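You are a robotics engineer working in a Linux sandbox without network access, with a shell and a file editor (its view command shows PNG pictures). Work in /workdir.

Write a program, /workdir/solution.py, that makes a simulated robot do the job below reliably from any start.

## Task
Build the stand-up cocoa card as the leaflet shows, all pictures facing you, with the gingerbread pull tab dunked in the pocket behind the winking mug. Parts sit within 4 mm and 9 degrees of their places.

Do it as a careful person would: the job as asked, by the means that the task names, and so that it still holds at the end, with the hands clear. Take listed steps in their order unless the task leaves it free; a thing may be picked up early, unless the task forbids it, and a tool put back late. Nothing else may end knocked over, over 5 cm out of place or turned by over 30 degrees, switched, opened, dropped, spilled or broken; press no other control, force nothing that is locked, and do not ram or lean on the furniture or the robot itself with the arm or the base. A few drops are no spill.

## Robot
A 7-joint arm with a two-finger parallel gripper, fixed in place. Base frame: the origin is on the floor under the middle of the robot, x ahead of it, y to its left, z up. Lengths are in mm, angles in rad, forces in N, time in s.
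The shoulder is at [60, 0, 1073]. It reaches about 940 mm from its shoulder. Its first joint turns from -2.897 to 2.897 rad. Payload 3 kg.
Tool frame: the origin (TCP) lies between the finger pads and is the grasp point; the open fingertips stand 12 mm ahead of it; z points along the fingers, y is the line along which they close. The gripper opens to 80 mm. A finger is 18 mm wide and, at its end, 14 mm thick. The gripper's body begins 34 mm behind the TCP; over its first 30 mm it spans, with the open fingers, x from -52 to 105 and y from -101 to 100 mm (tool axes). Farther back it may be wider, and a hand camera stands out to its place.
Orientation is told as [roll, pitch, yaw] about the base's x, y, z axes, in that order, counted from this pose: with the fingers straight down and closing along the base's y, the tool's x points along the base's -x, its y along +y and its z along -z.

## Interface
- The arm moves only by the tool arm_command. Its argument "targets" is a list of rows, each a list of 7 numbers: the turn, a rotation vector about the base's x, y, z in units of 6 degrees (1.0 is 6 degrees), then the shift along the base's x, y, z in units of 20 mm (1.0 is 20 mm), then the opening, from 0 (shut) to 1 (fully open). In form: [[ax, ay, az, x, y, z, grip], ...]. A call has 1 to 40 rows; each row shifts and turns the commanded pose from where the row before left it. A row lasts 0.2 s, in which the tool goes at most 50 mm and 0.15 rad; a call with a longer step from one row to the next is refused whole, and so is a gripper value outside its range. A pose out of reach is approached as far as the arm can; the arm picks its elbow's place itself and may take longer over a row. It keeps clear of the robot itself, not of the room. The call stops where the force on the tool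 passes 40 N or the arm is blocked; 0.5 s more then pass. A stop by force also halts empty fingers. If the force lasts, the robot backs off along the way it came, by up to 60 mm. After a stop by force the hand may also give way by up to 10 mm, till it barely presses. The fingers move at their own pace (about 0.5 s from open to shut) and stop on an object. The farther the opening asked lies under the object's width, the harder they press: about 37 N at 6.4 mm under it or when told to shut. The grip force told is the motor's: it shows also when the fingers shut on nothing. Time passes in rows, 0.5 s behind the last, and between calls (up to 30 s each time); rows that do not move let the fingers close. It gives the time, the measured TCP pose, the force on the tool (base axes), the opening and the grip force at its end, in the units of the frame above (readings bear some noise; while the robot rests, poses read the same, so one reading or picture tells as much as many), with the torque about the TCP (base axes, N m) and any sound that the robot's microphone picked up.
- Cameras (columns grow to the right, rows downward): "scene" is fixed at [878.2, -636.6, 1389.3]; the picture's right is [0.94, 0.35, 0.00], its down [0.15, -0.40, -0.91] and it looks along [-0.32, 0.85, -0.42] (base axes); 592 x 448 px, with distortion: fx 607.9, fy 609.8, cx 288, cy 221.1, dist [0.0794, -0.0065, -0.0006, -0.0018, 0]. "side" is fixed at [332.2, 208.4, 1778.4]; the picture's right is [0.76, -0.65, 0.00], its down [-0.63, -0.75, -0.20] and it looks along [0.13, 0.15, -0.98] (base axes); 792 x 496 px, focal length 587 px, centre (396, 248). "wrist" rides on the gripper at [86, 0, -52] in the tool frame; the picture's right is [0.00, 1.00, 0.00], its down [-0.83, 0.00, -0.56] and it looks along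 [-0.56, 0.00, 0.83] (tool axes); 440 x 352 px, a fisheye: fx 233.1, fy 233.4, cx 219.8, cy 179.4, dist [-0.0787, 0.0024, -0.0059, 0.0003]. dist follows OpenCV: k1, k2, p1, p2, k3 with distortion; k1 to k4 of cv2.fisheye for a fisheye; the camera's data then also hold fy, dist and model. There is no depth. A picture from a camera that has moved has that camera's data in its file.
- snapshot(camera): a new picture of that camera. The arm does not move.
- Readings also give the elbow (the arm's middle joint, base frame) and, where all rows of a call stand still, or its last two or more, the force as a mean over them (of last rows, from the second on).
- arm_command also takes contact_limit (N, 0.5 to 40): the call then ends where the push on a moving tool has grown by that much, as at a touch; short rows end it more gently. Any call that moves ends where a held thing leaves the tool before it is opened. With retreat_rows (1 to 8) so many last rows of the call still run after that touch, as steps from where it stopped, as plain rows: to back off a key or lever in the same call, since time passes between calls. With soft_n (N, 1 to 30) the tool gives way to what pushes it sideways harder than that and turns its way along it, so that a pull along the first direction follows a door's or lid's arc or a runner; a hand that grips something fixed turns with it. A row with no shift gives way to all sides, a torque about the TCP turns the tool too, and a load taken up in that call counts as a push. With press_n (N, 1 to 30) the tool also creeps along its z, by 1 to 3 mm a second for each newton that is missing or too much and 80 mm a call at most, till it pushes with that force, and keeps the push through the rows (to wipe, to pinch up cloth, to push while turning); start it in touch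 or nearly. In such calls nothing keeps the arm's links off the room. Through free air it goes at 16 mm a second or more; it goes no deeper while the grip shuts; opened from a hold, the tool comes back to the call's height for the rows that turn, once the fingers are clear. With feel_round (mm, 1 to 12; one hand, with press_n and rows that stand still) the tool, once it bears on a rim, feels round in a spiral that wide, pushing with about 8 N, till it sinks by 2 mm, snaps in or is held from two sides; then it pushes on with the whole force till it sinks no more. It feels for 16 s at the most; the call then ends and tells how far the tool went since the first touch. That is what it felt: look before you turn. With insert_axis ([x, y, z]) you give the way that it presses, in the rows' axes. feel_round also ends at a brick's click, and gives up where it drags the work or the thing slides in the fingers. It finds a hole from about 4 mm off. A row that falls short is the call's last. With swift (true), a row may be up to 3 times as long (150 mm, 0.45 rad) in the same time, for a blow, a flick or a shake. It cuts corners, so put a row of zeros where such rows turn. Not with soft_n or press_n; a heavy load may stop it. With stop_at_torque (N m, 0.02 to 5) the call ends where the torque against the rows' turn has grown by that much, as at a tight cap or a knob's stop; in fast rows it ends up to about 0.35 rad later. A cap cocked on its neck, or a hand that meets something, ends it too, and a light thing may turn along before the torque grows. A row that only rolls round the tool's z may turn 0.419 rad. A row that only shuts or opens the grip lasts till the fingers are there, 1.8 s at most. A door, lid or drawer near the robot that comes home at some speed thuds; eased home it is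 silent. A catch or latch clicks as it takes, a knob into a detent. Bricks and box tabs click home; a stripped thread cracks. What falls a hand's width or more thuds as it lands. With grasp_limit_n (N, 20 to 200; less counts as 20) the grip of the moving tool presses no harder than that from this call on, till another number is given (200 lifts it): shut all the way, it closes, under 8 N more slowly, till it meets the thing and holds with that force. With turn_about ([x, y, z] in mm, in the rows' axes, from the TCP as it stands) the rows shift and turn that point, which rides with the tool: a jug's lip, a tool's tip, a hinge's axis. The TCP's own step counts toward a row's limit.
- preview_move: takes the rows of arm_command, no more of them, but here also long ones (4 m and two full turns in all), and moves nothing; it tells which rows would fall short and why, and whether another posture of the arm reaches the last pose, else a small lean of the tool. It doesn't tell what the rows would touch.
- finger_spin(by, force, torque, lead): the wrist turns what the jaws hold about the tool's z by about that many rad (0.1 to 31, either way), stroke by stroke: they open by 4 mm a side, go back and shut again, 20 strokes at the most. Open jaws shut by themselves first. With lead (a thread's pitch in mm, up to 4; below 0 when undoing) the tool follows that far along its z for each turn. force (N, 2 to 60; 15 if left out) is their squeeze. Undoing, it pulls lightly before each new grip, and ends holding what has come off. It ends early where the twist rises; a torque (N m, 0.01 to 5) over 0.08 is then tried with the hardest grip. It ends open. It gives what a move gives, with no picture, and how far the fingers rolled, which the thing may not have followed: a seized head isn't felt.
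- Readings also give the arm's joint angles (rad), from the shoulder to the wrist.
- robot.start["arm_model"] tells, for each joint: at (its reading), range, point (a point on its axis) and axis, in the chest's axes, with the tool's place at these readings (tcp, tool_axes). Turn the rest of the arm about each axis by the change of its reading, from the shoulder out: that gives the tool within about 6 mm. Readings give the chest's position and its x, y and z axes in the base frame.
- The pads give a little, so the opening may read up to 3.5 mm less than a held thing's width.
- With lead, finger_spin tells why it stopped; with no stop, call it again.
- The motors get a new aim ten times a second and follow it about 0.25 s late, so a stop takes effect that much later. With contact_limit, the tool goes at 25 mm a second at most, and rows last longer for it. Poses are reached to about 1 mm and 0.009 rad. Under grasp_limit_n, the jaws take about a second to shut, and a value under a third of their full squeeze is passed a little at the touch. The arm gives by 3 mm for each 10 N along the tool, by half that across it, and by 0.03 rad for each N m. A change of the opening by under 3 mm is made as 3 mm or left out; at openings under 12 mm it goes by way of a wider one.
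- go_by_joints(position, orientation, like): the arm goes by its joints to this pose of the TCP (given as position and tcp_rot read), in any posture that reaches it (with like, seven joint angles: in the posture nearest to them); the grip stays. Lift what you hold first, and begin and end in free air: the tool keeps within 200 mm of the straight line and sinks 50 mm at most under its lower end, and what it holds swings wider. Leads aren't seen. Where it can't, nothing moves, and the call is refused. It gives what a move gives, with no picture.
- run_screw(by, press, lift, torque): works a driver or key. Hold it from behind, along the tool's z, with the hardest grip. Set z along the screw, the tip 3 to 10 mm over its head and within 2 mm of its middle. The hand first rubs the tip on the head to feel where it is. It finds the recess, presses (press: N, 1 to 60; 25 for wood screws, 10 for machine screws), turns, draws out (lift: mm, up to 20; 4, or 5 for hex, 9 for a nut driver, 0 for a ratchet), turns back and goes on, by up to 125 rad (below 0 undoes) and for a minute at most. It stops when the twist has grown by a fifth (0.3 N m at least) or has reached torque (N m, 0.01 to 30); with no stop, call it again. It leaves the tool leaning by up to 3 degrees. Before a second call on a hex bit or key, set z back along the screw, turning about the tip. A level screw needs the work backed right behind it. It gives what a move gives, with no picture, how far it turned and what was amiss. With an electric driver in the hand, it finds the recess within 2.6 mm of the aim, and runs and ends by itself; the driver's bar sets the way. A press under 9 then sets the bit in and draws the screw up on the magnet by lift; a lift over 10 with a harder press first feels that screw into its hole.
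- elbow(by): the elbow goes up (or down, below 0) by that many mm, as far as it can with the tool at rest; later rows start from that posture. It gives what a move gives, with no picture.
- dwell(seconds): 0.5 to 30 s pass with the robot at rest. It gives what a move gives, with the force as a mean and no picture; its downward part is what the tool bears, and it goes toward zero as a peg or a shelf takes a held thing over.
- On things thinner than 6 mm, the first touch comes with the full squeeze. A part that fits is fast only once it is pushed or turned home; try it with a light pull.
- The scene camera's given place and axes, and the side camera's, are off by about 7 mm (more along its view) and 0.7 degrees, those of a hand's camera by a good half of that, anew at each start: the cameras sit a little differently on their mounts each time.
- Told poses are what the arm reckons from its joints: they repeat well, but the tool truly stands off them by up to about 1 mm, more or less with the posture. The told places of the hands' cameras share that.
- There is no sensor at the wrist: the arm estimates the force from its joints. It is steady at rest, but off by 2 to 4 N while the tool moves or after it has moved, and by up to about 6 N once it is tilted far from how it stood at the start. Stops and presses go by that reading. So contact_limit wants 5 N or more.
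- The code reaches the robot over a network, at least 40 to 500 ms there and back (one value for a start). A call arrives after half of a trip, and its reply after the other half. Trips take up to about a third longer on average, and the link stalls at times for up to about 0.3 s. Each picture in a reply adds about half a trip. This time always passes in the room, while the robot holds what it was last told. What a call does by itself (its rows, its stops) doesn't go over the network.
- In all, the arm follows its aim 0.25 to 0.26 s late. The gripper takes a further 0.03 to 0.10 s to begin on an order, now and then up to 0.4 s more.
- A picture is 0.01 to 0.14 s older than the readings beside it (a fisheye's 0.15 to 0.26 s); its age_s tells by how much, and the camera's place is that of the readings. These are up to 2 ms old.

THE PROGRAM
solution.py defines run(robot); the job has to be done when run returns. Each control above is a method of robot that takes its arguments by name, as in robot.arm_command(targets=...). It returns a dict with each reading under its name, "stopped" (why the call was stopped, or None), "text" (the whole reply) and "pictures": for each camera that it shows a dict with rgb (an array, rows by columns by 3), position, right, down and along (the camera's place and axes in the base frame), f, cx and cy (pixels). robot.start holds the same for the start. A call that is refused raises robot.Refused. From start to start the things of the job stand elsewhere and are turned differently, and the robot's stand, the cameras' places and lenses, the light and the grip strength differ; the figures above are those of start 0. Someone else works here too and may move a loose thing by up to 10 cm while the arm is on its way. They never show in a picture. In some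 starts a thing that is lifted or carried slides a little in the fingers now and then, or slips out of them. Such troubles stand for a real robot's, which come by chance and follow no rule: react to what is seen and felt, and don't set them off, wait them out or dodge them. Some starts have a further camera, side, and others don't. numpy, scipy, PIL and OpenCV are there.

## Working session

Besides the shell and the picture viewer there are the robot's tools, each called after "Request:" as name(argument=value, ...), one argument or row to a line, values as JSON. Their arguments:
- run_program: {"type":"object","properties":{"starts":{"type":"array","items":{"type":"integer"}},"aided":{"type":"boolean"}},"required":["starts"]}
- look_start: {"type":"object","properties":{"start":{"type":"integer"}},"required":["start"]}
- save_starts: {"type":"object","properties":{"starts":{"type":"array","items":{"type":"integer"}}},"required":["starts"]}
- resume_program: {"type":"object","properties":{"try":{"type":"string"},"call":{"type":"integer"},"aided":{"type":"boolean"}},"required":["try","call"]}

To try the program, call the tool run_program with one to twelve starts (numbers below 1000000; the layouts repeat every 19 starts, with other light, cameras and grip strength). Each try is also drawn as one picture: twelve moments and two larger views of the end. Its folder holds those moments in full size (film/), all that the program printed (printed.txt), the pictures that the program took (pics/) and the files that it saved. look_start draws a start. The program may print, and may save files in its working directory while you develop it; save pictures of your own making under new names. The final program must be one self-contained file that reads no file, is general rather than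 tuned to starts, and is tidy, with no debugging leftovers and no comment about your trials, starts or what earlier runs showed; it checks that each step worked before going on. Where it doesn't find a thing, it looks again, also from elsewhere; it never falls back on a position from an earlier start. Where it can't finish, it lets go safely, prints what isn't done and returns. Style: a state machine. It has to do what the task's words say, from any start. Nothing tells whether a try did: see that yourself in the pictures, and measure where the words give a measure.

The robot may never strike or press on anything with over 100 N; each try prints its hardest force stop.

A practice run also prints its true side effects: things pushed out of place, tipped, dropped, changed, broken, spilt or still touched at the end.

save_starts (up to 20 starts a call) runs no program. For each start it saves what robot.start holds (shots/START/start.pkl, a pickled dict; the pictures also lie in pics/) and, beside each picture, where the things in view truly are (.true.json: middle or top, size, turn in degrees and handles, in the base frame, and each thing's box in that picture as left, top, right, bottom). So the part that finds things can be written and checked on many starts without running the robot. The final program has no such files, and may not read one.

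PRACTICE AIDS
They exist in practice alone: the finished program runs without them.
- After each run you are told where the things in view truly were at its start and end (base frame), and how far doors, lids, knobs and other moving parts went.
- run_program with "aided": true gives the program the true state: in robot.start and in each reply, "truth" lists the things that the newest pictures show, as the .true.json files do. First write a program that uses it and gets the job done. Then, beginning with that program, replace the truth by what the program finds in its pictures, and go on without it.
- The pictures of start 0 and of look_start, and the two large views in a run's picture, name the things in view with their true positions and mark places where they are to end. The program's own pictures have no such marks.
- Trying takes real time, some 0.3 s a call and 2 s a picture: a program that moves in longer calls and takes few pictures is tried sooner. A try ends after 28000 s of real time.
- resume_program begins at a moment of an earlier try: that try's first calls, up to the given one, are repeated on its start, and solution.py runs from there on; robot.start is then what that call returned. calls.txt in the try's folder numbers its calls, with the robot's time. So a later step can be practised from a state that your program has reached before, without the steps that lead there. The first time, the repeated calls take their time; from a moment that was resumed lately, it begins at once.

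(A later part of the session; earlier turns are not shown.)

```bash
cd /workdir && cat src/d_view.py
```

```text
# --------------------------------------------------------------------------------------------
# Pictures
# --------------------------------------------------------------------------------------------

class View:
    """A picture with its camera's lens and told pose (base frame)."""

    def __init__(self, picture, opening=None):
        self.rgb = np.asarray(picture["rgb"], np.float32)
        axes = np.column_stack([picture["right"], picture["down"], picture["along"]])
        self.told = pose(picture["position"], Rotation.from_matrix(axes).as_matrix())
        self.focus = np.array([picture["f"], picture.get("fy", picture["f"])])
        self.centre = np.array([picture["cx"], picture["cy"]])
        self.dist = picture.get("dist", np.zeros(5))
        self.fisheye = picture.get("model") == "fisheye"
        self.opening = opening      # of the fingers, for a picture of the hand's camera
        self.drift = np.zeros(6)    # how the tool truly stood off its told pose
        self.kit = None             # the kit's pose as this picture shows it
        self.screens = np.zeros((0, 6))     # blocks round the parts that were in the way

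    def pixels(self, points):
        """Where points, given in the camera's frame, show."""
        k, flat = self.dist, points[..., :2]
        if self.fisheye:
            radius = np.linalg.norm(flat, axis=-1, keepdims=True) + 1e-9
            angle = np.minimum(np.arctan2(radius, points[..., 2:]), 1.3)
            flat = flat / radius * angle * np.polyval([k[3], k[2], k[1], k[0], 1], angle ** 2)
        else:
            flat = np.clip(flat / np.maximum(points[..., 2:], 1e-3), -1.5, 1.5)
            square = (flat ** 2).sum(axis=-1, keepdims=True)
            skew = np.array([k[3], k[2]])
            flat = (flat * (np.polyval([k[4], k[1], k[0], 1], square) + 2 * (flat @ skew)[..., None])
                    + skew * square)
        return flat * self.focus + self.centre

    def shows(self, pixels):
        inside = ((pixels > 4) & (pixels < np.array(self.rgb.shape[1::-1]) - 5)).all(axis=-1)
        if self.fisheye:
            inside &= np.linalg.norm((pixels - self.centre) / self.focus, axis=-1) < 0.87
        return inside

    def colours(self, pixels):
        """The colours at a two-dimensional array of pixels."""
        return cv2.remap(self.rgb, pixels.astype(np.float32), None, cv2.INTER_LINEAR,
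                         borderMode=cv2.BORDER_REPLICATE)


def shares(rgb):
    """The shares of red and of green in colours."""
    return (rgb[..., :2] + 1) / (rgb.sum(axis=-1, keepdims=True) + 3)


def board_stencil(yaw, cell):
    """What a plan of the turned kit should show: (green, red) weights about its origin."""
    span = np.arange(-470, 470 + cell / 2, cell)
    spots = mesh(span, span) @ turn("z", yaw)[:2, :2]

    def within(blocks, by=0.0):
        return np.any([((spots > block[0:4:2]) & (spots < block[1:4:2])).all(axis=-1)
                       for block in grown(blocks, by)], axis=0)

    board = within(BOARD)
    green = 1.0 * (board & ~within(FIXTURES, 8)) - within(FIXTURES) - (within(BOARD, 30) & ~board)
    red = 2.0 * within(TIERS) - 0.5 * (within(TIERS, 25) & ~within(TIERS))
    return np.dstack([green, red]).astype(np.float32)


def search_board(views, cameras, middle, spread, heights, yaws, cell):
    """Matches the kit's plan to the views laid flat. Gives the kit's pose and a score up to 1."""
    span = np.arange(-470 - spread, 470 + spread + cell / 2, cell)
    stencils = [board_stencil(yaw, cell) for yaw in yaws]
    best_score, best = -np.inf, None
    for height in heights:
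        ground = mesh(middle[0] + span, middle[1] + span, [height])[:, :, 0]
        plan, count = np.zeros(ground.shape[:2] + (2,), np.float32), 0
        for view, camera in zip(views, cameras):
            pixels = view.pixels(apply(invert(camera), ground))
            seen = view.shows(pixels)
            if view.fisheye:
                seen &= pixels[..., 1] < view.centre[1] + 0.2 * view.focus[1]
            red, green = np.moveaxis(shares(view.colours(pixels)), -1, 0)
            plan += seen[..., None] * np.clip(np.dstack([green - red - 0.03, red - 0.53]) / 0.03, -1, 1)
            count = count + seen
        plan /= np.sqrt(np.maximum(count, 1), dtype=np.float32)[..., None]
        for yaw, stencil in zip(yaws, stencils):
            scores = cv2.matchTemplate(plan, stencil, cv2.TM_CCORR) / np.abs(stencil).sum()
            cell_index = np.unravel_index(scores.argmax(), scores.shape)
            place = np.asarray(middle[:2]) - spread + np.array(cell_index) * cell
            faces_robot = place @ turn("z", yaw)[:2, 1] > 0
            if faces_robot and scores.max() > best_score:
                best_score, best = scores.max(), pose([*place, height], turn("z", yaw))
    return best, best_score


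STEP, RIDGE, DARK = range(3)    # a change of colour, a pale line, the outline of a dark patch


def line_points(lines, spacing):
    """Points along (start, end, kind) lines, with the line's direction and kind at each."""
    points, directions, kinds = [], [], []
    for start, end, kind in lines:
        way = np.subtract(end, start)
        count = max(int(np.linalg.norm(way) / spacing), 3)
        points.append(np.linspace(start, end, count + 2)[1:-1])
        directions.append(np.tile(way / np.linalg.norm(way), (count, 1)))
        kinds += [kind] * count
    return np.vstack(points), np.vstack(directions), np.array(kinds)


def top_edges(block, kind):
    """The right, front, left and back edge of a block's top."""
    left, right, front, back, _, top = block
    corners = [(right, back, top), (right, front, top), (left, front, top), (left, back, top)]
    return [(start, end, kind) for start, end in zip(corners, corners[1:] + corners[:1])]


def board_lines():
    """The board's ruling, and the top edges of the board and of its racks."""
    lines = [((u, -190, 0), (u, 110, 0), RIDGE) for u in range(-375, 376, 25)]
    lines += [((-375, v, 0), (375, v, 0), RIDGE) for v in range(-190, 111, 25)]
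    for block in [BOARD, BANNER_STAND] + CARD_RACKS:
        lines += top_edges(block, STEP)
    return line_points(lines, 4.5)


def base_lines():
    """The edges of the base's steps and slots."""
    lines = top_edges(TIERS[-1], STEP)
    for block in TIERS[:-1]:
        lines += top_edges(block, STEP)[:3]
    for u, v, z, half in SLOTS:
        lines += top_edges((u - half - 0.5, u + half + 0.5, v - 1.5, v + 1.5, 0, z - 0.5), DARK)[:3]
    return line_points(lines, 3)


def pad_lines(opening):
    """The tips and backs of the black finger pads in the tool's frame."""
    lines = []
    for side in (1, -1):
        for edge in (((1.5, 9.4), (8, 9.4)), ((9, 8), (9, -5))):
            ends = [(8.2, side * (opening / 2 + y), z) for y, z in edge]
            lines.append((*ends[::side], DARK))
    return line_points(lines, 0.8)


def find_lines(view, points, directions, kinds, reach):
    """Looks up to reach pixels across lines (camera's frame) for where they truly show.

    Gives which were found, their pixels, and the direction across them.
    """
    pixels = view.pixels(points)
    along = view.pixels(points + directions / 2) - pixels
    along /= np.linalg.norm(along, axis=1, keepdims=True) + 1e-9
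    across = along @ np.array([[0.0, 1.0], [-1.0, 0.0]])
    offsets = np.arange(-reach - 4, reach + 4.1, 0.5)
    spots = pixels[:, None] + across[:, None] * offsets[:, None]
    profile = np.mean([view.colours(spots + along[:, None] * k) for k in (-1.5, 0, 1.5)], axis=0)
    grey = profile.mean(axis=2)
    slope = gaussian_filter1d(profile, 1.6, axis=1, order=1)
    strength = np.choose(kinds[:, None], [
        2 * np.linalg.norm(slope, axis=2),
        -24 * gaussian_filter1d(grey, 2.2, axis=1, order=2, mode="nearest", truncate=6),
        -4 * slope.mean(axis=2) * (np.roll(grey, -4, axis=1) < 1.6 * grey.min(axis=1, keepdims=True) + 25)])
    best = np.where(np.abs(offsets) <= reach, strength, -np.inf).argmax(axis=1)
    offset = offsets[0] + 0.5 * summit(strength, best)
    found = (strength[np.arange(len(best)), best] > 5) & (np.abs(offset) <= reach)
    found &= (kinds != RIDGE) | (profile[..., 1] > 1.05 * profile[..., 0]).all(axis=1)
    return found, (pixels + across * offset[:, None])[found], across[found]


# How far a fit may expect each thing to be off, in mm and mrad: the tool at each view (six
# numbers), the camera on its mount (six), and the kit (u, v, z, turn).
TOOL_DOUBT, SURE = [0.6] * 3 + [1.5] * 3, [0] * 6
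CALIBRATING = TOOL_DOUBT + [4, 4, 8, 8, 8, 8] + [50, 50, 50, 50]
FOLLOWING_BOARD = TOOL_DOUBT + SURE + [3, 3, 0, 8]
FOLLOWING_BASE = SURE + SURE + [1, 1, 0, 5]


class Sight:
    """Knows where the kit stands and how the hand's camera sits, by fitting lines to views."""

    def __init__(self, mount):
        self.mount = mount              # the camera's told pose in the tool's frame
        self.mount_error = np.zeros(6)
        self.kit = None                 # the kit's pose in the base frame
        self.board, self.base = board_lines(), base_lines()

    @property
    def eye(self):
        return self.mount @ nudge(self.mount_error)

    def tool(self, view):
        """The tool's true pose at a fitted view, in the kit's frame."""
        return invert(view.kit) @ view.told @ invert(self.mount) @ nudge(view.drift)

    def camera(self, view):
        return self.tool(view) @ self.eye

    def visible(self, view, points, blocks=()):
        """Which points of the kit's frame the view shows, past the hand and these blocks."""
        camera = self.camera(view)
        seen = view.shows(view.pixels(apply(invert(camera), points)))
        hand = grown(hand_blocks(view.opening)[:-1], 2)
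        seen[seen] = ~hidden(apply(invert(self.tool(view)), points[seen]), self.eye[:3, 3], hand)
        seen[seen] = ~hidden(points[seen], camera[:3, 3], grown(blocks, 0))
        return seen

    def colours(self, view, points):
        return view.colours(view.pixels(apply(invert(self.camera(view)), points)))

    def _matches(self, view, lines, reach, with_pads):
        """Lists (points, whether they ride with the tool, pixels found, direction across)."""
        camera = self.camera(view)
        use = np.linalg.norm(lines[0] - camera[:3, 3], axis=1) < max(260, 1.6 * camera[2, 3])
        use[use] = self.visible(view, lines[0][use], np.vstack([grown(FIXTURES, -1), view.screens]))
        sets = [([item[use] for item in lines], False, invert(camera))] if use.any() else []
        if with_pads:
            sets.append((pad_lines(view.opening), True, invert(self.eye)))
        matches = []
        for (points, directions, kinds), rides, to_camera in sets:
            found, pixels, across = find_lines(view, apply(to_camera, points),
                                               directions @ to_camera[:3, :3].T, kinds, reach)
            matches.append((points[found], rides, pixels, across))
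        return matches, use.sum()

    def _misses(self, view, matches, change):
        """Pixels by which the matches are missed after a change of (drift, mount, kit)."""
        eye = self.mount @ nudge(self.mount_error + change[6:12])
        kit = view.kit @ nudge([*change[12:15], 0, 0, change[15]])
        camera = invert(kit) @ view.told @ invert(self.mount) @ nudge(view.drift + change[:6]) @ eye
        return np.concatenate([np.zeros(0)] + [
            ((view.pixels(apply(invert(eye if rides else camera), points)) - pixels) * across).sum(axis=1)
            for points, rides, pixels, across in matches])

    def _fit(self, views, lines, reaches, doubt):
        """Fits what is in doubt. Gives the share of the lines in view found where they belong."""
        free, count = np.flatnonzero(doubt), len(views)
        doubts = np.r_[doubt[:6] * count, doubt[6:]] + 1e-6
        moved = np.zeros(4)
        for reach in reaches:
            matches, expected = zip(*(self._matches(view, lines, reach, any(doubt[6:12])) for view in views))
            for _ in range(3):
                state = np.r_[np.ravel([view.drift for view in views]), self.mount_error, moved]
                normal, pull = np.diag(doubts ** -2), state / doubts ** 2 * (doubts > 1e-3)
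                hits = 0
                for k, view in enumerate(views):
                    misses = self._misses(view, matches[k], np.zeros(16))
                    slopes = np.column_stack([(self._misses(view, matches[k], 0.01 * unit) - misses) / 0.01
                                              for unit in np.eye(16)[free]])
                    weights = (1 + (misses / (0.25 * reach)) ** 2) ** -2
                    own = np.r_[6 * k:6 * k + 6, 6 * count:len(state)][free]
                    normal[np.ix_(own, own)] += slopes.T @ (slopes * weights[:, None])
                    pull[own] += slopes.T @ (weights * misses)
                    hits += (np.abs(misses) < 0.7).sum()
                step = -np.linalg.solve(normal, pull)
                self.mount_error, moved = self.mount_error + step[-10:-4], moved + step[-4:]
                for k, view in enumerate(views):
                    view.drift = view.drift + step[6 * k:6 * k + 6]
                    view.kit = view.kit @ nudge([*step[-4:-1], 0, 0, step[-1]])
        return hits / max(sum(expected), 1)

    def calibrate(self, views, reaches):
        """Fits the mount and the kit's pose to views. Tells whether they agree with them."""
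        for view in views:
            view.kit = self.kit
        lines = [np.concatenate(pair) for pair in zip(self.board, self.base)]
        agreement = self._fit(views, lines, reaches, CALIBRATING)
        self.kit = views[0].kit
        return agreement > 0.5

    def follow(self, view, at_base):
        """Fits the kit's pose to a view, and tells whether it's still about where it was.

        The board slides easily and the base has some play on it, so at the base its own edges count.
        """
        view.kit = self.kit
        view.agreement = self._fit([view], self.board, (8, 5, 3, 2), FOLLOWING_BOARD)
        if view.agreement < 0.45:
            return False
        if at_base:
            view.agreement = view.agreement, self._fit([view], self.base, (6, 4, 2), FOLLOWING_BASE)
        self.kit = view.kit
        return True

    def find_fingers(self, views):
        """Shifts the mount so that the dark pads lie about where they show."""
        shifts = mesh(np.arange(-11, 12), np.arange(-11, 12), np.arange(-20, 21, 2)).reshape(-1, 3)
        score = -0.0005 * (shifts ** 2).sum(axis=1)
        for view in views:
            points, directions, _ = pad_lines(view.opening)
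            for sign in (1, -1):
                beside = apply(invert(self.mount), points + sign * np.cross((1.2, 0, 0), directions))
                grey = view.colours(view.pixels(beside - shifts[:, None])).mean(axis=2)
                score += sign * np.log(grey + 10).mean(axis=1)
        self.mount_error = np.r_[shifts[score.argmax()], 0, 0, 0]
```

```bash
cd /workdir && cat src/e_parts.py src/f_arm.py
```

```text
# --------------------------------------------------------------------------------------------
# Finding and measuring the parts
# --------------------------------------------------------------------------------------------

GRAIN = 0.5     # mm per cell of a picture laid into a part's plane


def elevation(sight, view, plane, us, zs, blocks=()):
    """The view laid into the u-z plane of a pose: colours by (u, z), and which of them show."""
    points = apply(plane, mesh(us, [0], zs)[:, 0])
    seen = sight.visible(view, points.reshape(-1, 3), blocks)
    return sight.colours(view, points), seen.reshape(points.shape[:2])


def likeness(part, picture, seen, zs):
    """For each u of a rack's elevation: how much it looks as if the part stood there, 0 to 1,
    and how sharply both ends of its shoulder show."""
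    cells = np.arange(len(picture))

    def at(values, u):
        return np.interp(cells + u / GRAIN, cells, values, left=0, right=0)

    smooth = np.clip(shares(cv2.GaussianBlur(picture, None, 1 / GRAIN)), (0.15, 0.16), 0.68)
    fits = []
    for colour, u, z in part.spots:
        row = np.searchsorted(zs, z)
        fit = np.exp(-((smooth[:, row] - COLOURS[colour]) ** 2).sum(axis=1) / (2 * 0.08 ** 2))
        fits.append(at(np.where(seen[:, row], fit, 0.5), u))
    band = np.abs(zs - 10) < 7 if part.long else np.abs(zs) < 1.6
    slope = gaussian_filter1d(np.log(picture[:, band].mean(axis=1) + 20), 1 / GRAIN, axis=0, order=1)
    steps = np.linalg.norm(slope, axis=1) * seen[:, band].all(axis=1) / GRAIN
    left, right = at(steps, -part.shoulder), at(steps, part.shoulder)
    print_fit = (np.mean(fits, axis=0) + np.min(fits, axis=0)) / 2
    return print_fit * np.tanh(np.minimum(left, right) / 0.06), left + right


def find_parts(sight, rows, parts):
    """Sets the foot of each part that is found along the rows: (u from, u to, v, z, views)."""
    stands = []
    for left, right, v, z, views in rows:
        us, zs = np.arange(left - 30, right + 30, GRAIN), np.arange(-3, 70, GRAIN)
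        nearest = np.argmin([np.abs(us - sight.camera(view)[0, 3]) for view in views], axis=0)
        plane = pose((0, v + parts[0].sheet, z))
        pictures = [elevation(sight, view, plane, us, zs) for view in views]
        scores, sharpness = np.array([
            np.choose(nearest, [likeness(part, *picture, zs) for picture in pictures])
            for part in parts]).transpose(1, 0, 2)
        best = scores.max(axis=0) * (us > left) * (us < right)
        while best.max() > 0.2:
            off = np.abs(us - us[best.argmax()])
            cells = summit(sharpness, (sharpness * (off <= 3)).argmax(axis=1))
            stands.append((scores[:, off <= 3].max(axis=1), us[0] + cells * GRAIN, v, z,
                           views[nearest[best.argmax()]]))
            best[off < 18] = 0
    for part in parts:
        part.foot = None
    scores = np.reshape([stand[0] for stand in stands], (-1, len(parts)))
    for stand, k in zip(*linear_sum_assignment(scores, maximize=True)):
        _, us, v, z, view = stands[stand]
        if scores[stand, k] > 0.35:
            parts[k].foot, parts[k].lean = np.array([us[k], v, z]), 0.0
            parts[k].portrait, parts[k].face = view, None
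    return scores


def paleness(sight, view, points):
    """How much points look like the cut edge of card, which is white or, in shade, grey."""
    colours = sight.colours(view, points) + 10
    return np.log(colours.min(axis=-1) ** 1.3 / colours.max(axis=-1))


def measure_lean(sight, view, part):
    """The lean at which the part's cut edge lies in a view from above; None if nowhere."""
    rim = part.rim() + (0, part.sheet, 0)
    outwards = np.cross((0, -1, 0), rim - np.roll(rim, -1, axis=0))
    towards_eye = apply(invert(part.pose), sight.camera(view)[:3, 3]) - rim
    rim = rim[((outwards * towards_eye).sum(axis=1) > 0) & (rim[:, 2] > part.height / 2)]
    leans = np.arange(-9, 9.1, 0.2)
    points = np.stack([apply(part.pose_at(part.foot, lean), rim) for lean in leans])
    seen = sight.visible(view, points.reshape(-1, 3)).reshape(points.shape[:2])
    front, edge, back = (paleness(sight, view, points + (0, v, 0)) for v in (-2.3, 0, 2.3))
    ridge = ((edge - (front + back) / 2) * seen).sum(axis=1) / max(seen.sum(axis=1).max(), 1)
    ridge = gaussian_filter1d(ridge, 75 / part.height)
    if ridge.max() < 0.25:
        return None
    return leans[0] + 0.2 * summit(ridge, ridge.argmax())


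def measure_sag(sight, view, part, where):
    """How much lower than at this pose the part is, by where its edge ends; None if unclear."""
    sags = np.arange(-10, 22, 0.25)
    points = apply(where, part.corner - mesh([0], (-0.4, 0, 0.4), sags)[0])
    if not sight.visible(view, points[1]).all():
        return None
    pale = paleness(sight, view, points).mean(axis=0)
    ends = -gaussian_filter1d(pale, 4, order=1) * 10 * (np.maximum.accumulate(pale) - pale < 0.8)
    if ends.max() < 0.25:
        return None
    return sags[0] + 0.25 * summit(ends, ends.argmax())


def face_plane(part):
    return part.pose @ pose((0, part.sheet, 0))


def face_grid(part, margin=0):
    low, high = part.bounds
    return (np.arange(low[0] - margin, high[0] + margin + GRAIN / 2, GRAIN),
            np.arange(-margin, high[1] + 2 + margin + GRAIN / 2, GRAIN))


def learn_face(sight, part):
    us, zs = face_grid(part)
    picture, seen = elevation(sight, part.portrait, face_plane(part), us, zs)
    part.face = picture, seen & (part.covers(mesh(us, zs)) | part.covers(mesh(us, zs - 1.5)))


def match_face(sight, view, part, blocks, margin=14):
    """How far (u, z) the part's print lies off where it's thought to be, and how well it matches."""
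    template, mask = part.face
    picture, seen = elevation(sight, view, face_plane(part), *face_grid(part, margin), blocks)
    edge = int(margin / GRAIN)
    mask = mask & seen[edge:edge + len(mask), edge:edge + mask.shape[1]]
    if mask.sum() * GRAIN ** 2 < 100:
        return np.zeros(2), 0.0
    picture, template = (cv2.GaussianBlur(np.sqrt(item), None, 0.6 / GRAIN) for item in (picture, template))
    scores = np.nan_to_num(cv2.matchTemplate(picture, template, cv2.TM_CCOEFF_NORMED,
                                             mask=mask.astype(np.uint8)), posinf=0, neginf=0)
    i, j = np.unravel_index(scores.argmax(), scores.shape)
    return np.array([summit(scores[:, j], i), summit(scores[i], j)]) * GRAIN - margin, scores.max()


# --------------------------------------------------------------------------------------------
# The arm
# --------------------------------------------------------------------------------------------

class Arm:
    """Moves the tool in straight lines between poses of the base frame."""

    def __init__(self, robot):
        self.robot = robot
        self.reading = robot.start
        self.aim = self.pose
        self.opening = self.width
        self.shoulder = np.add(robot.start["chest position"], robot.start["arm_model"]["point"][1])

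    @property
    def pose(self):
        rotation = Rotation.from_euler("xyz", self.reading["tcp_rot"]).as_matrix()
        return pose(self.reading["position"], rotation @ np.diag([-1.0, 1.0, -1.0]))

    @property
    def width(self):
        return self.reading["width"]

    def move(self, target, opening=None, pace=35.0, rest=0, **options):
        """Goes at pace mm a row, then rests for some rows. Tells whether it got there."""
        if opening is not None:
            self.opening = opening
        swing = Rotation.from_matrix(target[:3, :3] @ self.aim[:3, :3].T).as_rotvec()
        shift = target[:3, 3] - self.aim[:3, 3]
        count = min(int(max(np.linalg.norm(shift) / pace, np.linalg.norm(swing) / 0.12)) + 1, 40 - rest)
        grip = min(self.opening / 80, 1.0)
        row = np.r_[np.degrees(swing) / 6 / count, shift / 20 / count, grip].tolist()
        self.reading = self.robot.arm_command(targets=[row] * count + [[0] * 6 + [grip]] * rest, **options)
        arrived = not self.reading["stopped"] and np.linalg.norm((self.pose - target)[:3, 3]) < 5
        self.aim = target if arrived else self.pose
        return arrived

    def set_grip(self, opening, **options):
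        self.move(self.aim, opening, rest=3, **options)

    def view(self, camera="wrist"):
        return View(self.robot.snapshot(camera=camera)["pictures"][camera], self.width)

    def slack(self, tool):
        """How many mm short of full stretch the arm is with the tool at this pose."""
        wrist = apply(tool, (0, 0, -207)) - self.shoulder
        along = wrist @ tool[:3, 2]
        return 719 - np.hypot(np.sqrt(wrist @ wrist - along ** 2) - 88, along)
```

```bash
cd /workdir && cat src/g_plan.py src/h_job.py; cat build.py dev_trace.py dev_log.py dev_ins.py
```

```text
# --------------------------------------------------------------------------------------------
# Planning grips and ways
# --------------------------------------------------------------------------------------------

@dataclass
class Grip:
    hold: np.ndarray    # the tool's pose in the part's frame
    take_lean: float    # how the part leans as it is drawn out
    put_lean: float     # and as it is put in


def taking_opening(part, hold, lean):
    """An opening that goes round the part as it leans now, for a grip at another lean."""
    aside = (part.height - part.pivot) * abs(np.radians(part.lean - lean))
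    return part.thickness + 10 + 2 * aside


class Room:
    """What the hand has to keep clear of, and how far the arm reaches; in the kit's frame."""

    def __init__(self, arm, kit, parts):
        self.arm, self.kit = arm, kit
        tops = [mesh(np.linspace(left, right, int((right - left) / 6) + 2),
                     np.linspace(front, back, int((back - front) / 6) + 2), [top]).reshape(-1, 3)
                for left, right, front, back, _, top in FIXTURES]
        self.points = np.vstack(tops + [apply(part.pose, part.points()) for part in parts])

    def slack(self, tool):
        return self.arm.slack(self.kit @ tool)

    def reachable(self, tool):
        """The pose, leaned towards the robot about the fingertips if it's too far as it is."""
        for lean in range(0, 31):
            leaned = pose(tool[:3, 3], turn("x", lean) @ tool[:3, :3])
            if self.slack(leaned) > 7:
                break
        return leaned

    def clearance(self, frame, blocks):
        """How far blocks, given in a frame, stay from everything."""
        corners = apply(frame, blocks[:, list(itertools.product((0, 1), (2, 3), (4, 5)))])
        points = apply(invert(frame), self.points)
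        for axis in (2, 0, 1):
            points = points[(points[:, axis] > blocks[:, 2 * axis].min() - 13)
                            & (points[:, axis] < blocks[:, 2 * axis + 1].max() + 13)]
        return min(gap(points, blocks) - 1, corners[..., 2].min(), 12)

    def hand_clearance(self, tool, opening, astride=False):
        """Astride lets something other than the part stand between the fingers."""
        between = [] if astride else [(-9, 9, -opening / 2, opening / 2, -7, 12)]
        return self.clearance(tool, np.vstack([hand_blocks(opening)] + between))

    def way(self, start, end, opening, part=None, hold=None):
        """Poses to go up to, across to and down to, with the hand and the part that it holds."""
        def clear(tool):
            if part is not None:
                low, high = part.bounds
                lowest = -6 if part.rides else -16
                block = [low[0], high[0], *part.faces, lowest, high[1]]
                if self.clearance(tool @ invert(hold), np.array([block])) < 10:
                    return False
            return self.hand_clearance(tool, opening) > 10

        count = int(np.linalg.norm((end - start)[:3, 3]) / 15) + 8
        for height in np.arange(max(start[2, 3], end[2, 3]), 400, 10):
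            up, over = (self.reachable(shifted(tool, (0, 0, height - tool[2, 3]))) for tool in (start, end))
            if all(clear(blend(up, over, share)) for share in np.linspace(0, 1, count)):
                break
        return [up, over, end]

    def plan_grip(self, part, goal):
        """The best grip that takes the part from where it stands to the goal, or None."""
        def strain(hold, foot, lean, opening):
            tool = part.pose_at(foot, lean) @ hold
            slack = min(self.slack(tool), self.slack(shifted(tool, (0, 0, part.sunk + 10))))
            clearance = self.hand_clearance(tool, opening, part.rides) if slack > 4 else 0
            if clearance < 1:
                return np.inf
            return (lean / 6) ** 2 + 3 * (max(14 - slack, 0) / 10) ** 2 + 3 * (max(4.5 - clearance, 0) / 3.5) ** 2

        def best_lean(hold, foot, opening_for):
            best = np.inf, 0.0
            for lean in (0.0, 1.5, 3.0, 4.0, 5.0, 6.0):
                if (lean / 6) ** 2 < best[0]:
                    best = min(best, (strain(hold, foot, lean, opening_for(lean)), lean))
            return best

        best_cost, best = 14.0, None
        own = part.rim()
        for cost, hold in grip_choices(part):
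            if cost >= best_cost:
                break
            if gap(apply(invert(hold), own), hand_blocks(0)[-3:]) < 4:
                continue
            taking, take_lean = best_lean(hold, part.foot, lambda lean: taking_opening(part, hold, lean))
            if cost + taking < best_cost:
                putting, put_lean = best_lean(hold, goal, lambda lean: part.thickness + 8)
                if cost + taking + putting < best_cost:
                    best_cost, best = cost + taking + putting, Grip(hold, take_lean, put_lean)
        return best


def grip_choices(part):
    """Lists (cost, tool's pose in the part's frame): first those that hold well and stand straight."""
    low, high = part.bounds
    across = np.linspace(low[0] - 4, high[0] + 4, min(int((high[0] - low[0]) / 3) + 3, 25))
    places = mesh(across, np.arange(high[1] - 15, high[1] + 7, 1.0)).reshape(-1, 2)
    pad = mesh(np.arange(-7.5, 7.6, 1.5), [0], np.arange(-5, 11.1, 1.6)).reshape(-1, 3)
    choices = []
    for tilt in (0, 6, -6, 12, -12, 18, 24, 30, 36, 43, 50):
        spots = places[:, None] + apply(hand_pose((0, 0, 0), tilt), pad)[:, ::2]
        area, area_if_slid = (2.4 * part.covers(spots + (0, slide), part.pocket).sum(axis=1) for slide in (0, 7))
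        costs = (5 * np.maximum(1 - area / 170, 0) + 3 * np.maximum(1 - area_if_slid / 110, 0)
                 + abs(tilt) / 20 + np.abs(places[:, 0]) / 60 + (high[1] - places[:, 1]) / 100)
        choices += [(cost, hand_pose((u, np.mean(part.faces), z), tilt))
                    for cost, (u, z) in zip(costs[area > 45], places[area > 45])]
    return sorted(choices, key=lambda choice: choice[0])


# --------------------------------------------------------------------------------------------
# The job
# --------------------------------------------------------------------------------------------

class State(Enum):
    LOCATE = auto()
    SURVEY = auto()
    CHOOSE = auto()
    TAKE = auto()
    CARRY = auto()
    PUT = auto()
    CHECK = auto()
    RESEAT = auto()
    INSPECT = auto()
    DONE = auto()


class Stuck(Exception):
    """The job can't go on."""


class Job:
    def __init__(self, robot):
        self.arm = Arm(robot)
        self.start_views = [View(picture, self.arm.width) for picture in robot.start["pictures"].values()]
        self.sight = Sight(invert(self.arm.pose) @ View(robot.start["pictures"]["wrist"]).told)
        self.calibration = []       # the views that the camera's mount is fitted to
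        self.parts = leaflet_parts()
        self.named = {part.name: part for part in self.parts}
        self.placed = []
        self.part = self.goal = self.grip = None
        self.holding = False
        self.drift = np.zeros(6)    # how the tool truly stands off its told pose
        self.trim = np.eye(4)       # what an aim needs on top for the tool truly to get there
        self.tries = {}

    def count(self, what, limit):
        self.tries[what] = self.tries.get(what, 0) + 1
        if self.tries[what] > limit:
            raise Stuck(f"{what} didn't work in {limit} tries")

    # ---- moving and looking --------------------------------------------------------------

    @property
    def here(self):
        return invert(self.sight.kit) @ self.arm.pose @ nudge(self.drift)

    @property
    def held(self):
        """The pose of the part in the fingers."""
        return self.here @ invert(self.grip.hold)

    def standing(self, without=None):
        return [part for part in self.parts if part.foot is not None and part is not without]

    def room(self, without=None):
        return Room(self.arm, self.sight.kit, self.standing(self.part if self.holding else without))

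    def go(self, target, opening=None, **options):
        return self.arm.move(self.sight.kit @ target @ self.trim, opening, **options)

    def travel(self, target, opening=None):
        """Goes over everything to a pose; the opening changes on the way across."""
        self.trim, self.drift = np.eye(4), np.zeros(6)
        start = invert(self.sight.kit) @ self.arm.aim
        cargo = (self.part, self.grip.hold) if self.holding else ()
        way = self.room().way(start, target, max(self.arm.width, opening or 0), *cargo)
        for waypoint, previous in zip(way, [start] + way):
            if np.abs(waypoint - previous).max() > 0.02 or waypoint is way[1]:
                arrived = self.go(waypoint, None if waypoint is way[0] else opening, rest=1)
                if self.holding and not self.holds():
                    return
                if not arrived:
                    print("short", waypoint[:3, 3], self.here[:3, 3], self.arm.reading["stopped"])

    def look(self):
        """A view from where the tool stands, fitted to the kit."""
        view = self.arm.view()
        blocks = [part.block(part.pose) for part in self.standing(self.part if self.holding else None)]
        if self.holding:
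            blocks.append(self.part.block(self.held))
        view.screens = grown(blocks, 2)
        u, v, _ = self.here[:3, 3]
        if not self.sight.follow(view, at_base=abs(u) < 150 and v > -100):
            raise Stuck("the kit has moved")
        self.drift = view.drift
        return view

    def look_from_front(self, u, v, z):
        room = self.room()
        tool = room.reachable(hand_pose((u, v - 15, z), lean=15, yaw=-90))
        while room.hand_clearance(tool, 80) < 11:
            tool = room.reachable(shifted(tool, (0, -3, 5)))
        self.travel(tool, 80)
        return self.look()

    def look_from_above(self, part):
        """Measures how the part leans. Tells whether it was seen."""
        room = self.room()
        tool = room.reachable(hand_pose(part.foot + (-15, -8, part.height + 28)))
        while room.hand_clearance(tool, 40) < 11:
            tool = room.reachable(shifted(tool, (0, 0, 5)))
        self.travel(tool, 40)
        return self.take_lean(self.look(), part)

    def take_lean(self, view, part):
        lean = measure_lean(self.sight, view, part)
        if lean is not None and not part.rides:
            part.lean = lean
        return lean is not None

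    def align(self, target, point):
        """Brings a point that rides with the tool to where it is when the tool is at the target."""
        for gain in (1.0, 0.6, 0.5, 0.5):
            miss = np.abs(apply(self.here, point) - apply(target, point))
            if (miss < (0.8, 0.4, 1.2)).all():
                break
            self.trim = blend(self.trim, invert(self.here) @ invert(self.sight.kit) @ self.arm.aim, gain)
            self.go(target, rest=1)

    def holds(self):
        return abs(self.arm.width - self.part.thickness + 0.4) < 1.3

    # ---- states --------------------------------------------------------------------------

    def locate(self):
        """Finds the kit roughly in the first pictures, then well from above."""
        sight, views = self.sight, self.start_views
        sight.kit, score = search_board(views, [view.told for view in views], (400, 0), 900,
                                        np.arange(600, 901, 20), np.arange(-180, 180, 5), 10)
        views = []
        for position, yaw in (((-190, -70, 230), -90), ((190, -90, 230), -90), ((-40, -70, 230), 0)):
            self.go(hand_pose(position, yaw=yaw), 80 if yaw else 22, rest=1)
            views.append(self.arm.view())
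        sight.find_fingers(views)
        yaw = np.degrees(np.arctan2(sight.kit[1, 0], sight.kit[0, 0]))
        sight.kit, score = search_board(views, [view.told @ nudge(sight.mount_error) for view in views],
                                        sight.kit[:2, 3], 60, sight.kit[2, 3] + np.arange(-60, 61, 5),
                                        yaw + np.arange(-6, 6.1, 1.5), 4)
        if not sight.calibrate(views, (6, 4, 3, 2)):
            raise Stuck("the kit wasn't found")
        self.calibration = views
        return State.SURVEY

    def survey(self):
        """Finds the parts that still stand in the racks."""
        def row(rack, z, offsets, back_off=0, height=112):
            u, v = np.mean(rack[:2]), np.mean(rack[2:4])
            return rack[0], rack[1], v, z, [self.look_from_front(u + du, v - back_off, height) for du in offsets]

        backdrop, banner = self.named["backdrop"], self.named["banner"]
        groups = [([backdrop], [row(BACKDROP_RACK, BACKDROP_RACK[5], [0], 65, 150)]),
                  ([part for part in self.parts if not part.long],
                   [row(rack, rack[5], (-55, 55)) for rack in CARD_RACKS]),
                  ([banner], [row(BANNER_BLADE, BANNER_BLADE[5] - banner.sunk, [0], 20)])]
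        views = [view for _, rows in groups for *_, row_views in rows for view in row_views]
        for view in views:
            view.drift = np.zeros(6)
        self.sight.calibrate(self.calibration + views, (5, 4, 3, 2))
        for parts, rows in groups:
            parts = [part for part in parts if part not in self.placed]
            if parts:
                find_parts(self.sight, rows, parts)
        missing = [part.name for part in self.parts if part.foot is None]
        if missing:
            raise Stuck("not found: " + ", ".join(missing))
        self.look_from_above(backdrop)
        return State.CHOOSE

    def choose(self):
        waiting = [part for part in self.parts if part not in self.placed]
        if not waiting:
            return State.INSPECT
        self.part = waiting[0]
        self.goal = np.array(self.part.place, float)
        return State.TAKE

    def close_on_part(self):
        """Lowers the fingers round the part and shuts them. Tells whether they hold it."""
        part = self.part
        tool = part.pose_at(part.foot, self.grip.take_lean) @ self.grip.hold
        up = turn("x", self.grip.take_lean)[:, 2]
        hover = shifted(tool, up * (part.height - self.grip.hold[2, 3] + 22))
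        self.travel(hover, taking_opening(part, self.grip.hold, self.grip.take_lean))
        if not self.take_lean(self.look(), part):
            print("Not seen:", part.name)
        if part.face is None:
            learn_face(self.sight, part)
        self.arm.opening = taking_opening(part, self.grip.hold, self.grip.take_lean)
        self.arm.set_grip(self.arm.opening)
        self.align(hover, (0, 0, 0))
        self.go(tool, pace=6, contact_limit=7)
        self.align(tool, (0, 0, 0))
        self.arm.set_grip(0, grasp_limit_n=20 if part.thickness > 2 else 200)
        self.hold = invert(part.pose_at(part.foot, self.grip.take_lean)) @ self.here
        return self.holds()

    def take(self):
        part = self.part
        self.count(f"taking the {part.name}", 4)
        self.grip = self.room(without=part).plan_grip(part, self.goal)
        if self.grip is None:
            raise Stuck(f"the {part.name} is out of reach")
        if not self.close_on_part():
            print("Not held:", part.name, self.arm.width)
            self.arm.set_grip(part.thickness + 10)
            return State.TAKE
        self.grip.hold = shifted(self.grip.hold, (self.hold - self.grip.hold)[:3, 3] * (1, 0, 1))
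        self.holding = True
        up = turn("x", self.grip.take_lean)[:, 2]
        self.arm.move(shifted(self.arm.aim, self.sight.kit[:3, :3] @ up * (part.sunk + 8)), pace=6)
        return State.CARRY

    def home(self, height, aside=(0, 0, 0)):
        """The tool's pose with the held part so high above its goal, along its lean."""
        home = self.part.pose_at(self.goal, self.grip.put_lean)
        return shifted(home @ self.grip.hold, home[:3, 2] * height + aside)

    def mouth(self):
        """How far the opening that the part goes into lies off the straight way to its goal."""
        part = self.part
        leading = apply(self.home(part.sunk) @ invert(self.grip.hold), (0, 0, part.corner[2]))
        if part.name == "pull tab":
            mug = self.named["winking mug"]
            return (apply(mug.pose, (0, 3.5, 38)) - leading) * (1, 1, 0)
        if part.name == "banner":
            backdrop = self.named["backdrop"]
            return (apply(backdrop.pose, (0, -0.5, backdrop.height)) - leading) * (0, 1, 0)
        return (self.goal - leading) * (0, 1, 0)

    def carry(self):
        if self.holds():
            self.travel(self.home(self.part.sunk + 8, self.mouth()))
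        if not self.holds():
            print("LOST", self.part.name, self.here[:3, 3])
            self.holding = False
            for k in range(2):
                self.travel(hand_pose(self.here[:3, 3] * (1, 1, 0) + (0, -20 * k, 150), yaw=-90 * k), 60)
                self.look()
            print("LOST", [t for t in _true(self) if self.part.name.split()[-2:][0] in t[0]])
            self.part.foot = None if self.part.name not in ("backdrop", "winking mug") else self.goal
            self.placed.append(self.part)
            return State.CHOOSE
        return State.PUT

    def put(self):
        part, stops = self.part, [0]
        for aside in ((0, 0), (0, -0.8), (0, 0.8), (1.3, 0), (-1.3, 0), (0, -4), (0, 0)):
            view = self.look()
            sag = None if part.long else measure_sag(self.sight, view, part, self.held)
            print("   sag", sag)
            if sag is not None and abs(sag) > 1.5:
                self.grip.hold = shifted(self.grip.hold, (0, 0, sag))
            aside = self.mouth() + (*aside, 0)
            self.align(self.home(part.sunk + 4, aside), apply(invert(self.grip.hold), (0, 0, part.corner[2])))
            if self.go(self.home(part.sunk - 7, aside), pace=2, contact_limit=14):
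                self.go(self.home(0.5, aside * (1, 0, 0)), pace=3, contact_limit=6)
            left = (self.here - self.home(0))[2, 3]
            print("   put", part.name, aside, "left %.1f" % left, (self.arm.reading["stopped"] or "")[:17])
            if left < max(0.6 * part.sunk, max(stops) - 6):
                break
            stops.append(left)
            self.go(self.home(part.sunk + 8, aside), pace=6, rest=1)
        else:
            raise Stuck(f"the {part.name} doesn't go in")
        self.goal[0] += aside[0]
        self.let_go(max(left, 0.5))
        return State.CHECK

    def let_go(self, height):
        """Loosens the grip, steadies the part upright, and leaves it."""
        part = self.part
        tool = self.home(height)
        self.go(tool, pace=3)
        self.arm.set_grip(part.thickness + 3.5)
        upright = part.pose_at(self.goal, 0) @ self.grip.hold
        tool = shifted(tool, (0, (upright - tool)[1, 3], 0))
        self.align(tool, (0, 0, 0))
        self.holding = False
        part.foot, part.lean = self.goal.copy(), 0.0
        self.arm.set_grip(part.thickness + 8)
        self.go(shifted(tool, (0, 0, part.height - self.grip.hold[2, 3] + 26)), pace=8)

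    def measure(self, part):
        """Looks at the part from the front. Gives how far (u, z) it is off and how well it matched."""
        view = self.look_from_front(*part.foot + (0, 0, part.height / 2 + 65))
        blocks = [other.block(other.pose) for other in self.standing(without=part)]
        return match_face(self.sight, view, part, blocks)

    def check(self):
        part = self.part
        self.arm.set_grip(24)
        seen = self.take_lean(self.look(), part)
        (du, dz), score = self.measure(part)
        print("   check", part.name, seen, "lean %.1f du %.1f dz %.1f score %.2f" % (part.lean, du, dz, score))
        part.foot[0] += du
        if part not in self.placed:
            self.placed.append(part)
        if part.name == "backdrop" and abs(part.lean) > 2:
            return State.RESEAT
        return State.CHOOSE

    def reseat(self):
        part = self.part
        self.count(f"seating the {part.name}", 4)
        self.grip = self.room(without=part).plan_grip(part, self.goal)
        self.close_on_part()
        self.let_go(0)
        return State.CHECK

    def inspect(self):
        self.look_from_above(self.named["backdrop"])
        print("   final lean", self.named["backdrop"].lean)
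        return State.DONE

    def leave(self):
        self.travel(hand_pose((0, -170, 230)), 40)

    def run(self):
        state = State.LOCATE
        try:
            while state is not State.DONE:
                state = getattr(self, state.name.lower())()
        except Stuck as reason:
            print("Not done:", reason)
        self.leave()


def run(robot):
    Job(robot).run()
import sys,glob
dev=sys.argv[1:] 
src=''.join(open(f).read() for f in sorted(glob.glob('/workdir/src/[a-y]_*.py')))
open('/workdir/core.py','w').write(src)
open('/workdir/solution.py','w').write(src+''.join('\n\n'+open(f).read() for f in dev))
_TR=open('trace.txt','w');_pr=print
def print(*a):
    _pr(*a,file=_TR,flush=True)
    if a and str(a[0]).startswith(('Not','LOST','Trace','short')): _pr(*a)
_K=turn('z',-45)
def _true(job):
    out={}
    T=LOG.truth or []
    if 'O' not in LOG.__dict__:
        S=LOG.start.get('truth')
        if not S: return out
        ref={'gingerbread man cutout':(289.5,-150),'gingerbread girl cutout':(184.6,-150),'speech bubble cutout':(289.5,-85),'folded greeting banner':(249.7,5),'snowflake cup cutout':(-200.6,-150),'dotted mug cutout':(-338.9,-70),'cream topped mug cutout':(-188.5,-70),'marshmallow cup cutout':(-331,-150)}
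        LOG.O=np.mean([np.array(t['centre'][:2]+[741])-_K@[*ref[t['name']],0] for t in S if t['name'] in ref],axis=0)
    return [(t['name'],(np.array(t['centre'])-LOG.O)@_K,t['yaw']+45,t['tilt'],np.array(t['foot_top_z'])-741,apply(invert(job.sight.kit),t['centre'])) for t in T]
def _wrap():
    look=Job.look
    def l(self):
        v=look(self);p=self.part;s=''
        if p is not None and self.calibration:
            P=self.here@invert(self.grip.hold) if self.holding else p.pose
            lo,hi=p.bounds;c=apply(P,((lo[0]+hi[0])/2,0,(hi[1]+(0 if p.rides else -9.5))/2))
            key=p.name.replace('left ','').replace('right ','')
            m=sorted([t for t in _true(self) if key in t[0]],key=lambda t:np.linalg.norm(t[1]-c))
            if m: s='%s true-est %s yaw %.0f tilt %.0f'%('HELD' if self.holding else 'stand',np.round(m[0][5]-c,1),m[0][2],m[0][3])
        LOG.looks.append((len(LOG.log)-1,v.kit,v.drift,self.sight.mount_error,p and p.name,self.holding and self.grip.hold.copy()))
        print('  #%d t%.0f'%(len(LOG.log)-1,self.arm.reading['t']),np.array(v.agreement),np.round(self.here[:3,3],1),s)
        return v
    Job.look=l
    for st in State:
        n=st.name.lower()
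        if hasattr(Job,n):
            def w(self,f=getattr(Job,n),n=n):
                r=f(self)
                if n in('take',): print('TOOK',self.part.name,np.round(self.grip.hold[:3,3],1),'tilt %.0f'%np.degrees(np.arctan2(self.grip.hold[2,0],self.grip.hold[0,0])),self.grip.take_lean,self.grip.put_lean,'lean %.1f'%self.part.lean,'w',self.arm.width,self.arm.reading['finger_force'])
                if n=='survey': print([round(float(p.foot[0]),1) for p in self.parts if p.foot is not None],self.sight.mount_error,self.named['backdrop'].lean)
                return r
            setattr(Job,n,w)
    leave=Job.leave
    def lv(self):
        leave(self)
        import pickle;pickle.dump((self.sight.kit,self.sight.mount,self.sight.mount_error,LOG.looks),open('cal.pkl','wb'))
        if LOG.start.get('truth'):
            self.arm.view('scene')
            B=([t[1]*(1,1,0) for t in _true(self) if 'base' in t[0]]+[0])[0]
            for t in _true(self): print('END %-16s'%t[0][:16],np.round(t[1]-B,1),*t[2:5])
    Job.leave=lv
_wrap()
import pickle as _pickle, traceback as _tb
np.set_printoptions(precision=2,suppress=True,linewidth=200)
class _Log:
    def __init__(s,robot):
        s._r=robot;s.looks=[];s.Refused=robot.Refused;s.start=robot.start;s.log=[('start',{},s._pack(robot.start))];s.truth=robot.start.get('truth')
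    def _pack(s,r):
        r=dict(r)
        if r.get('pictures'): r['pictures']={k:dict(p,rgb=cv2.imencode('.png',np.asarray(p['rgb'],np.uint8))[1].tobytes()) for k,p in r['pictures'].items()}
        return r
    def __getattr__(s,n):
        f=getattr(s._r,n)
        def g(**k):
            r=f(**k);s.log.append((n,k,s._pack(r)))
            if 'truth' in r and n=='snapshot': s.truth=r['truth']
            return r
        return g
_run=run
def run(robot):
    global LOG
    LOG=r=_Log(robot)
    try: _run(r)
    except Exception: print(_tb.format_exc())
    _pickle.dump(r.log,open('log.pkl','wb'))
def _exp():
    def choose(self):
        self.part=self.named['backdrop' if not self.placed else 'banner'];self.goal=np.array(self.part.place,float);return State.TAKE
    Job.choose=choose
    put0=Job.put
    def put(self):
        part=self.part;R=self.sight.kit[:3,:3]
        if part.name!='banner': return put0(self)
        for off,lim in [(0,14),(1,14),(2,14),(-1,14),(0,22)]:
            self.go(self.home(part.sunk+8),pace=6,rest=1)
            view=self.look();self.take_lean(view,self.named['backdrop'])
            aside=self.mouth()
            self.align(self.home(part.sunk+3,aside+(0,-1,0)),apply(invert(self.grip.hold),(0,0,0)))
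            self.go(self.home(16,aside+(0,-1,0)),pace=2,contact_limit=7)
            self.go(self.home(16,aside+(0,off,0)),pace=2,rest=1)
            self.look()
            self.go(self.home(9,aside+(0,off,0)),pace=2,contact_limit=lim)
            r=self.arm.reading
            print('EXP',off,lim,'lean %.1f'%self.named['backdrop'].lean,np.round(self.held[:3,3]-self.goal,1),np.array(r['contact_force'])@R,(r['stopped'] or '')[:20],r['width'])
            self.look()
            self.go(self.home(0.5,aside+(0,off,0)),pace=2,contact_limit=lim)
            r=self.arm.reading
            print('EXP  then',np.round(self.held[:3,3]-self.goal,1),np.array(r['contact_force'])@R,(r['stopped'] or '')[:20],r['width'])
            self.look()
            self.go(self.home(part.sunk+8,aside),pace=4,rest=1)
        return State.DONE
    Job.put=put
_exp()
```

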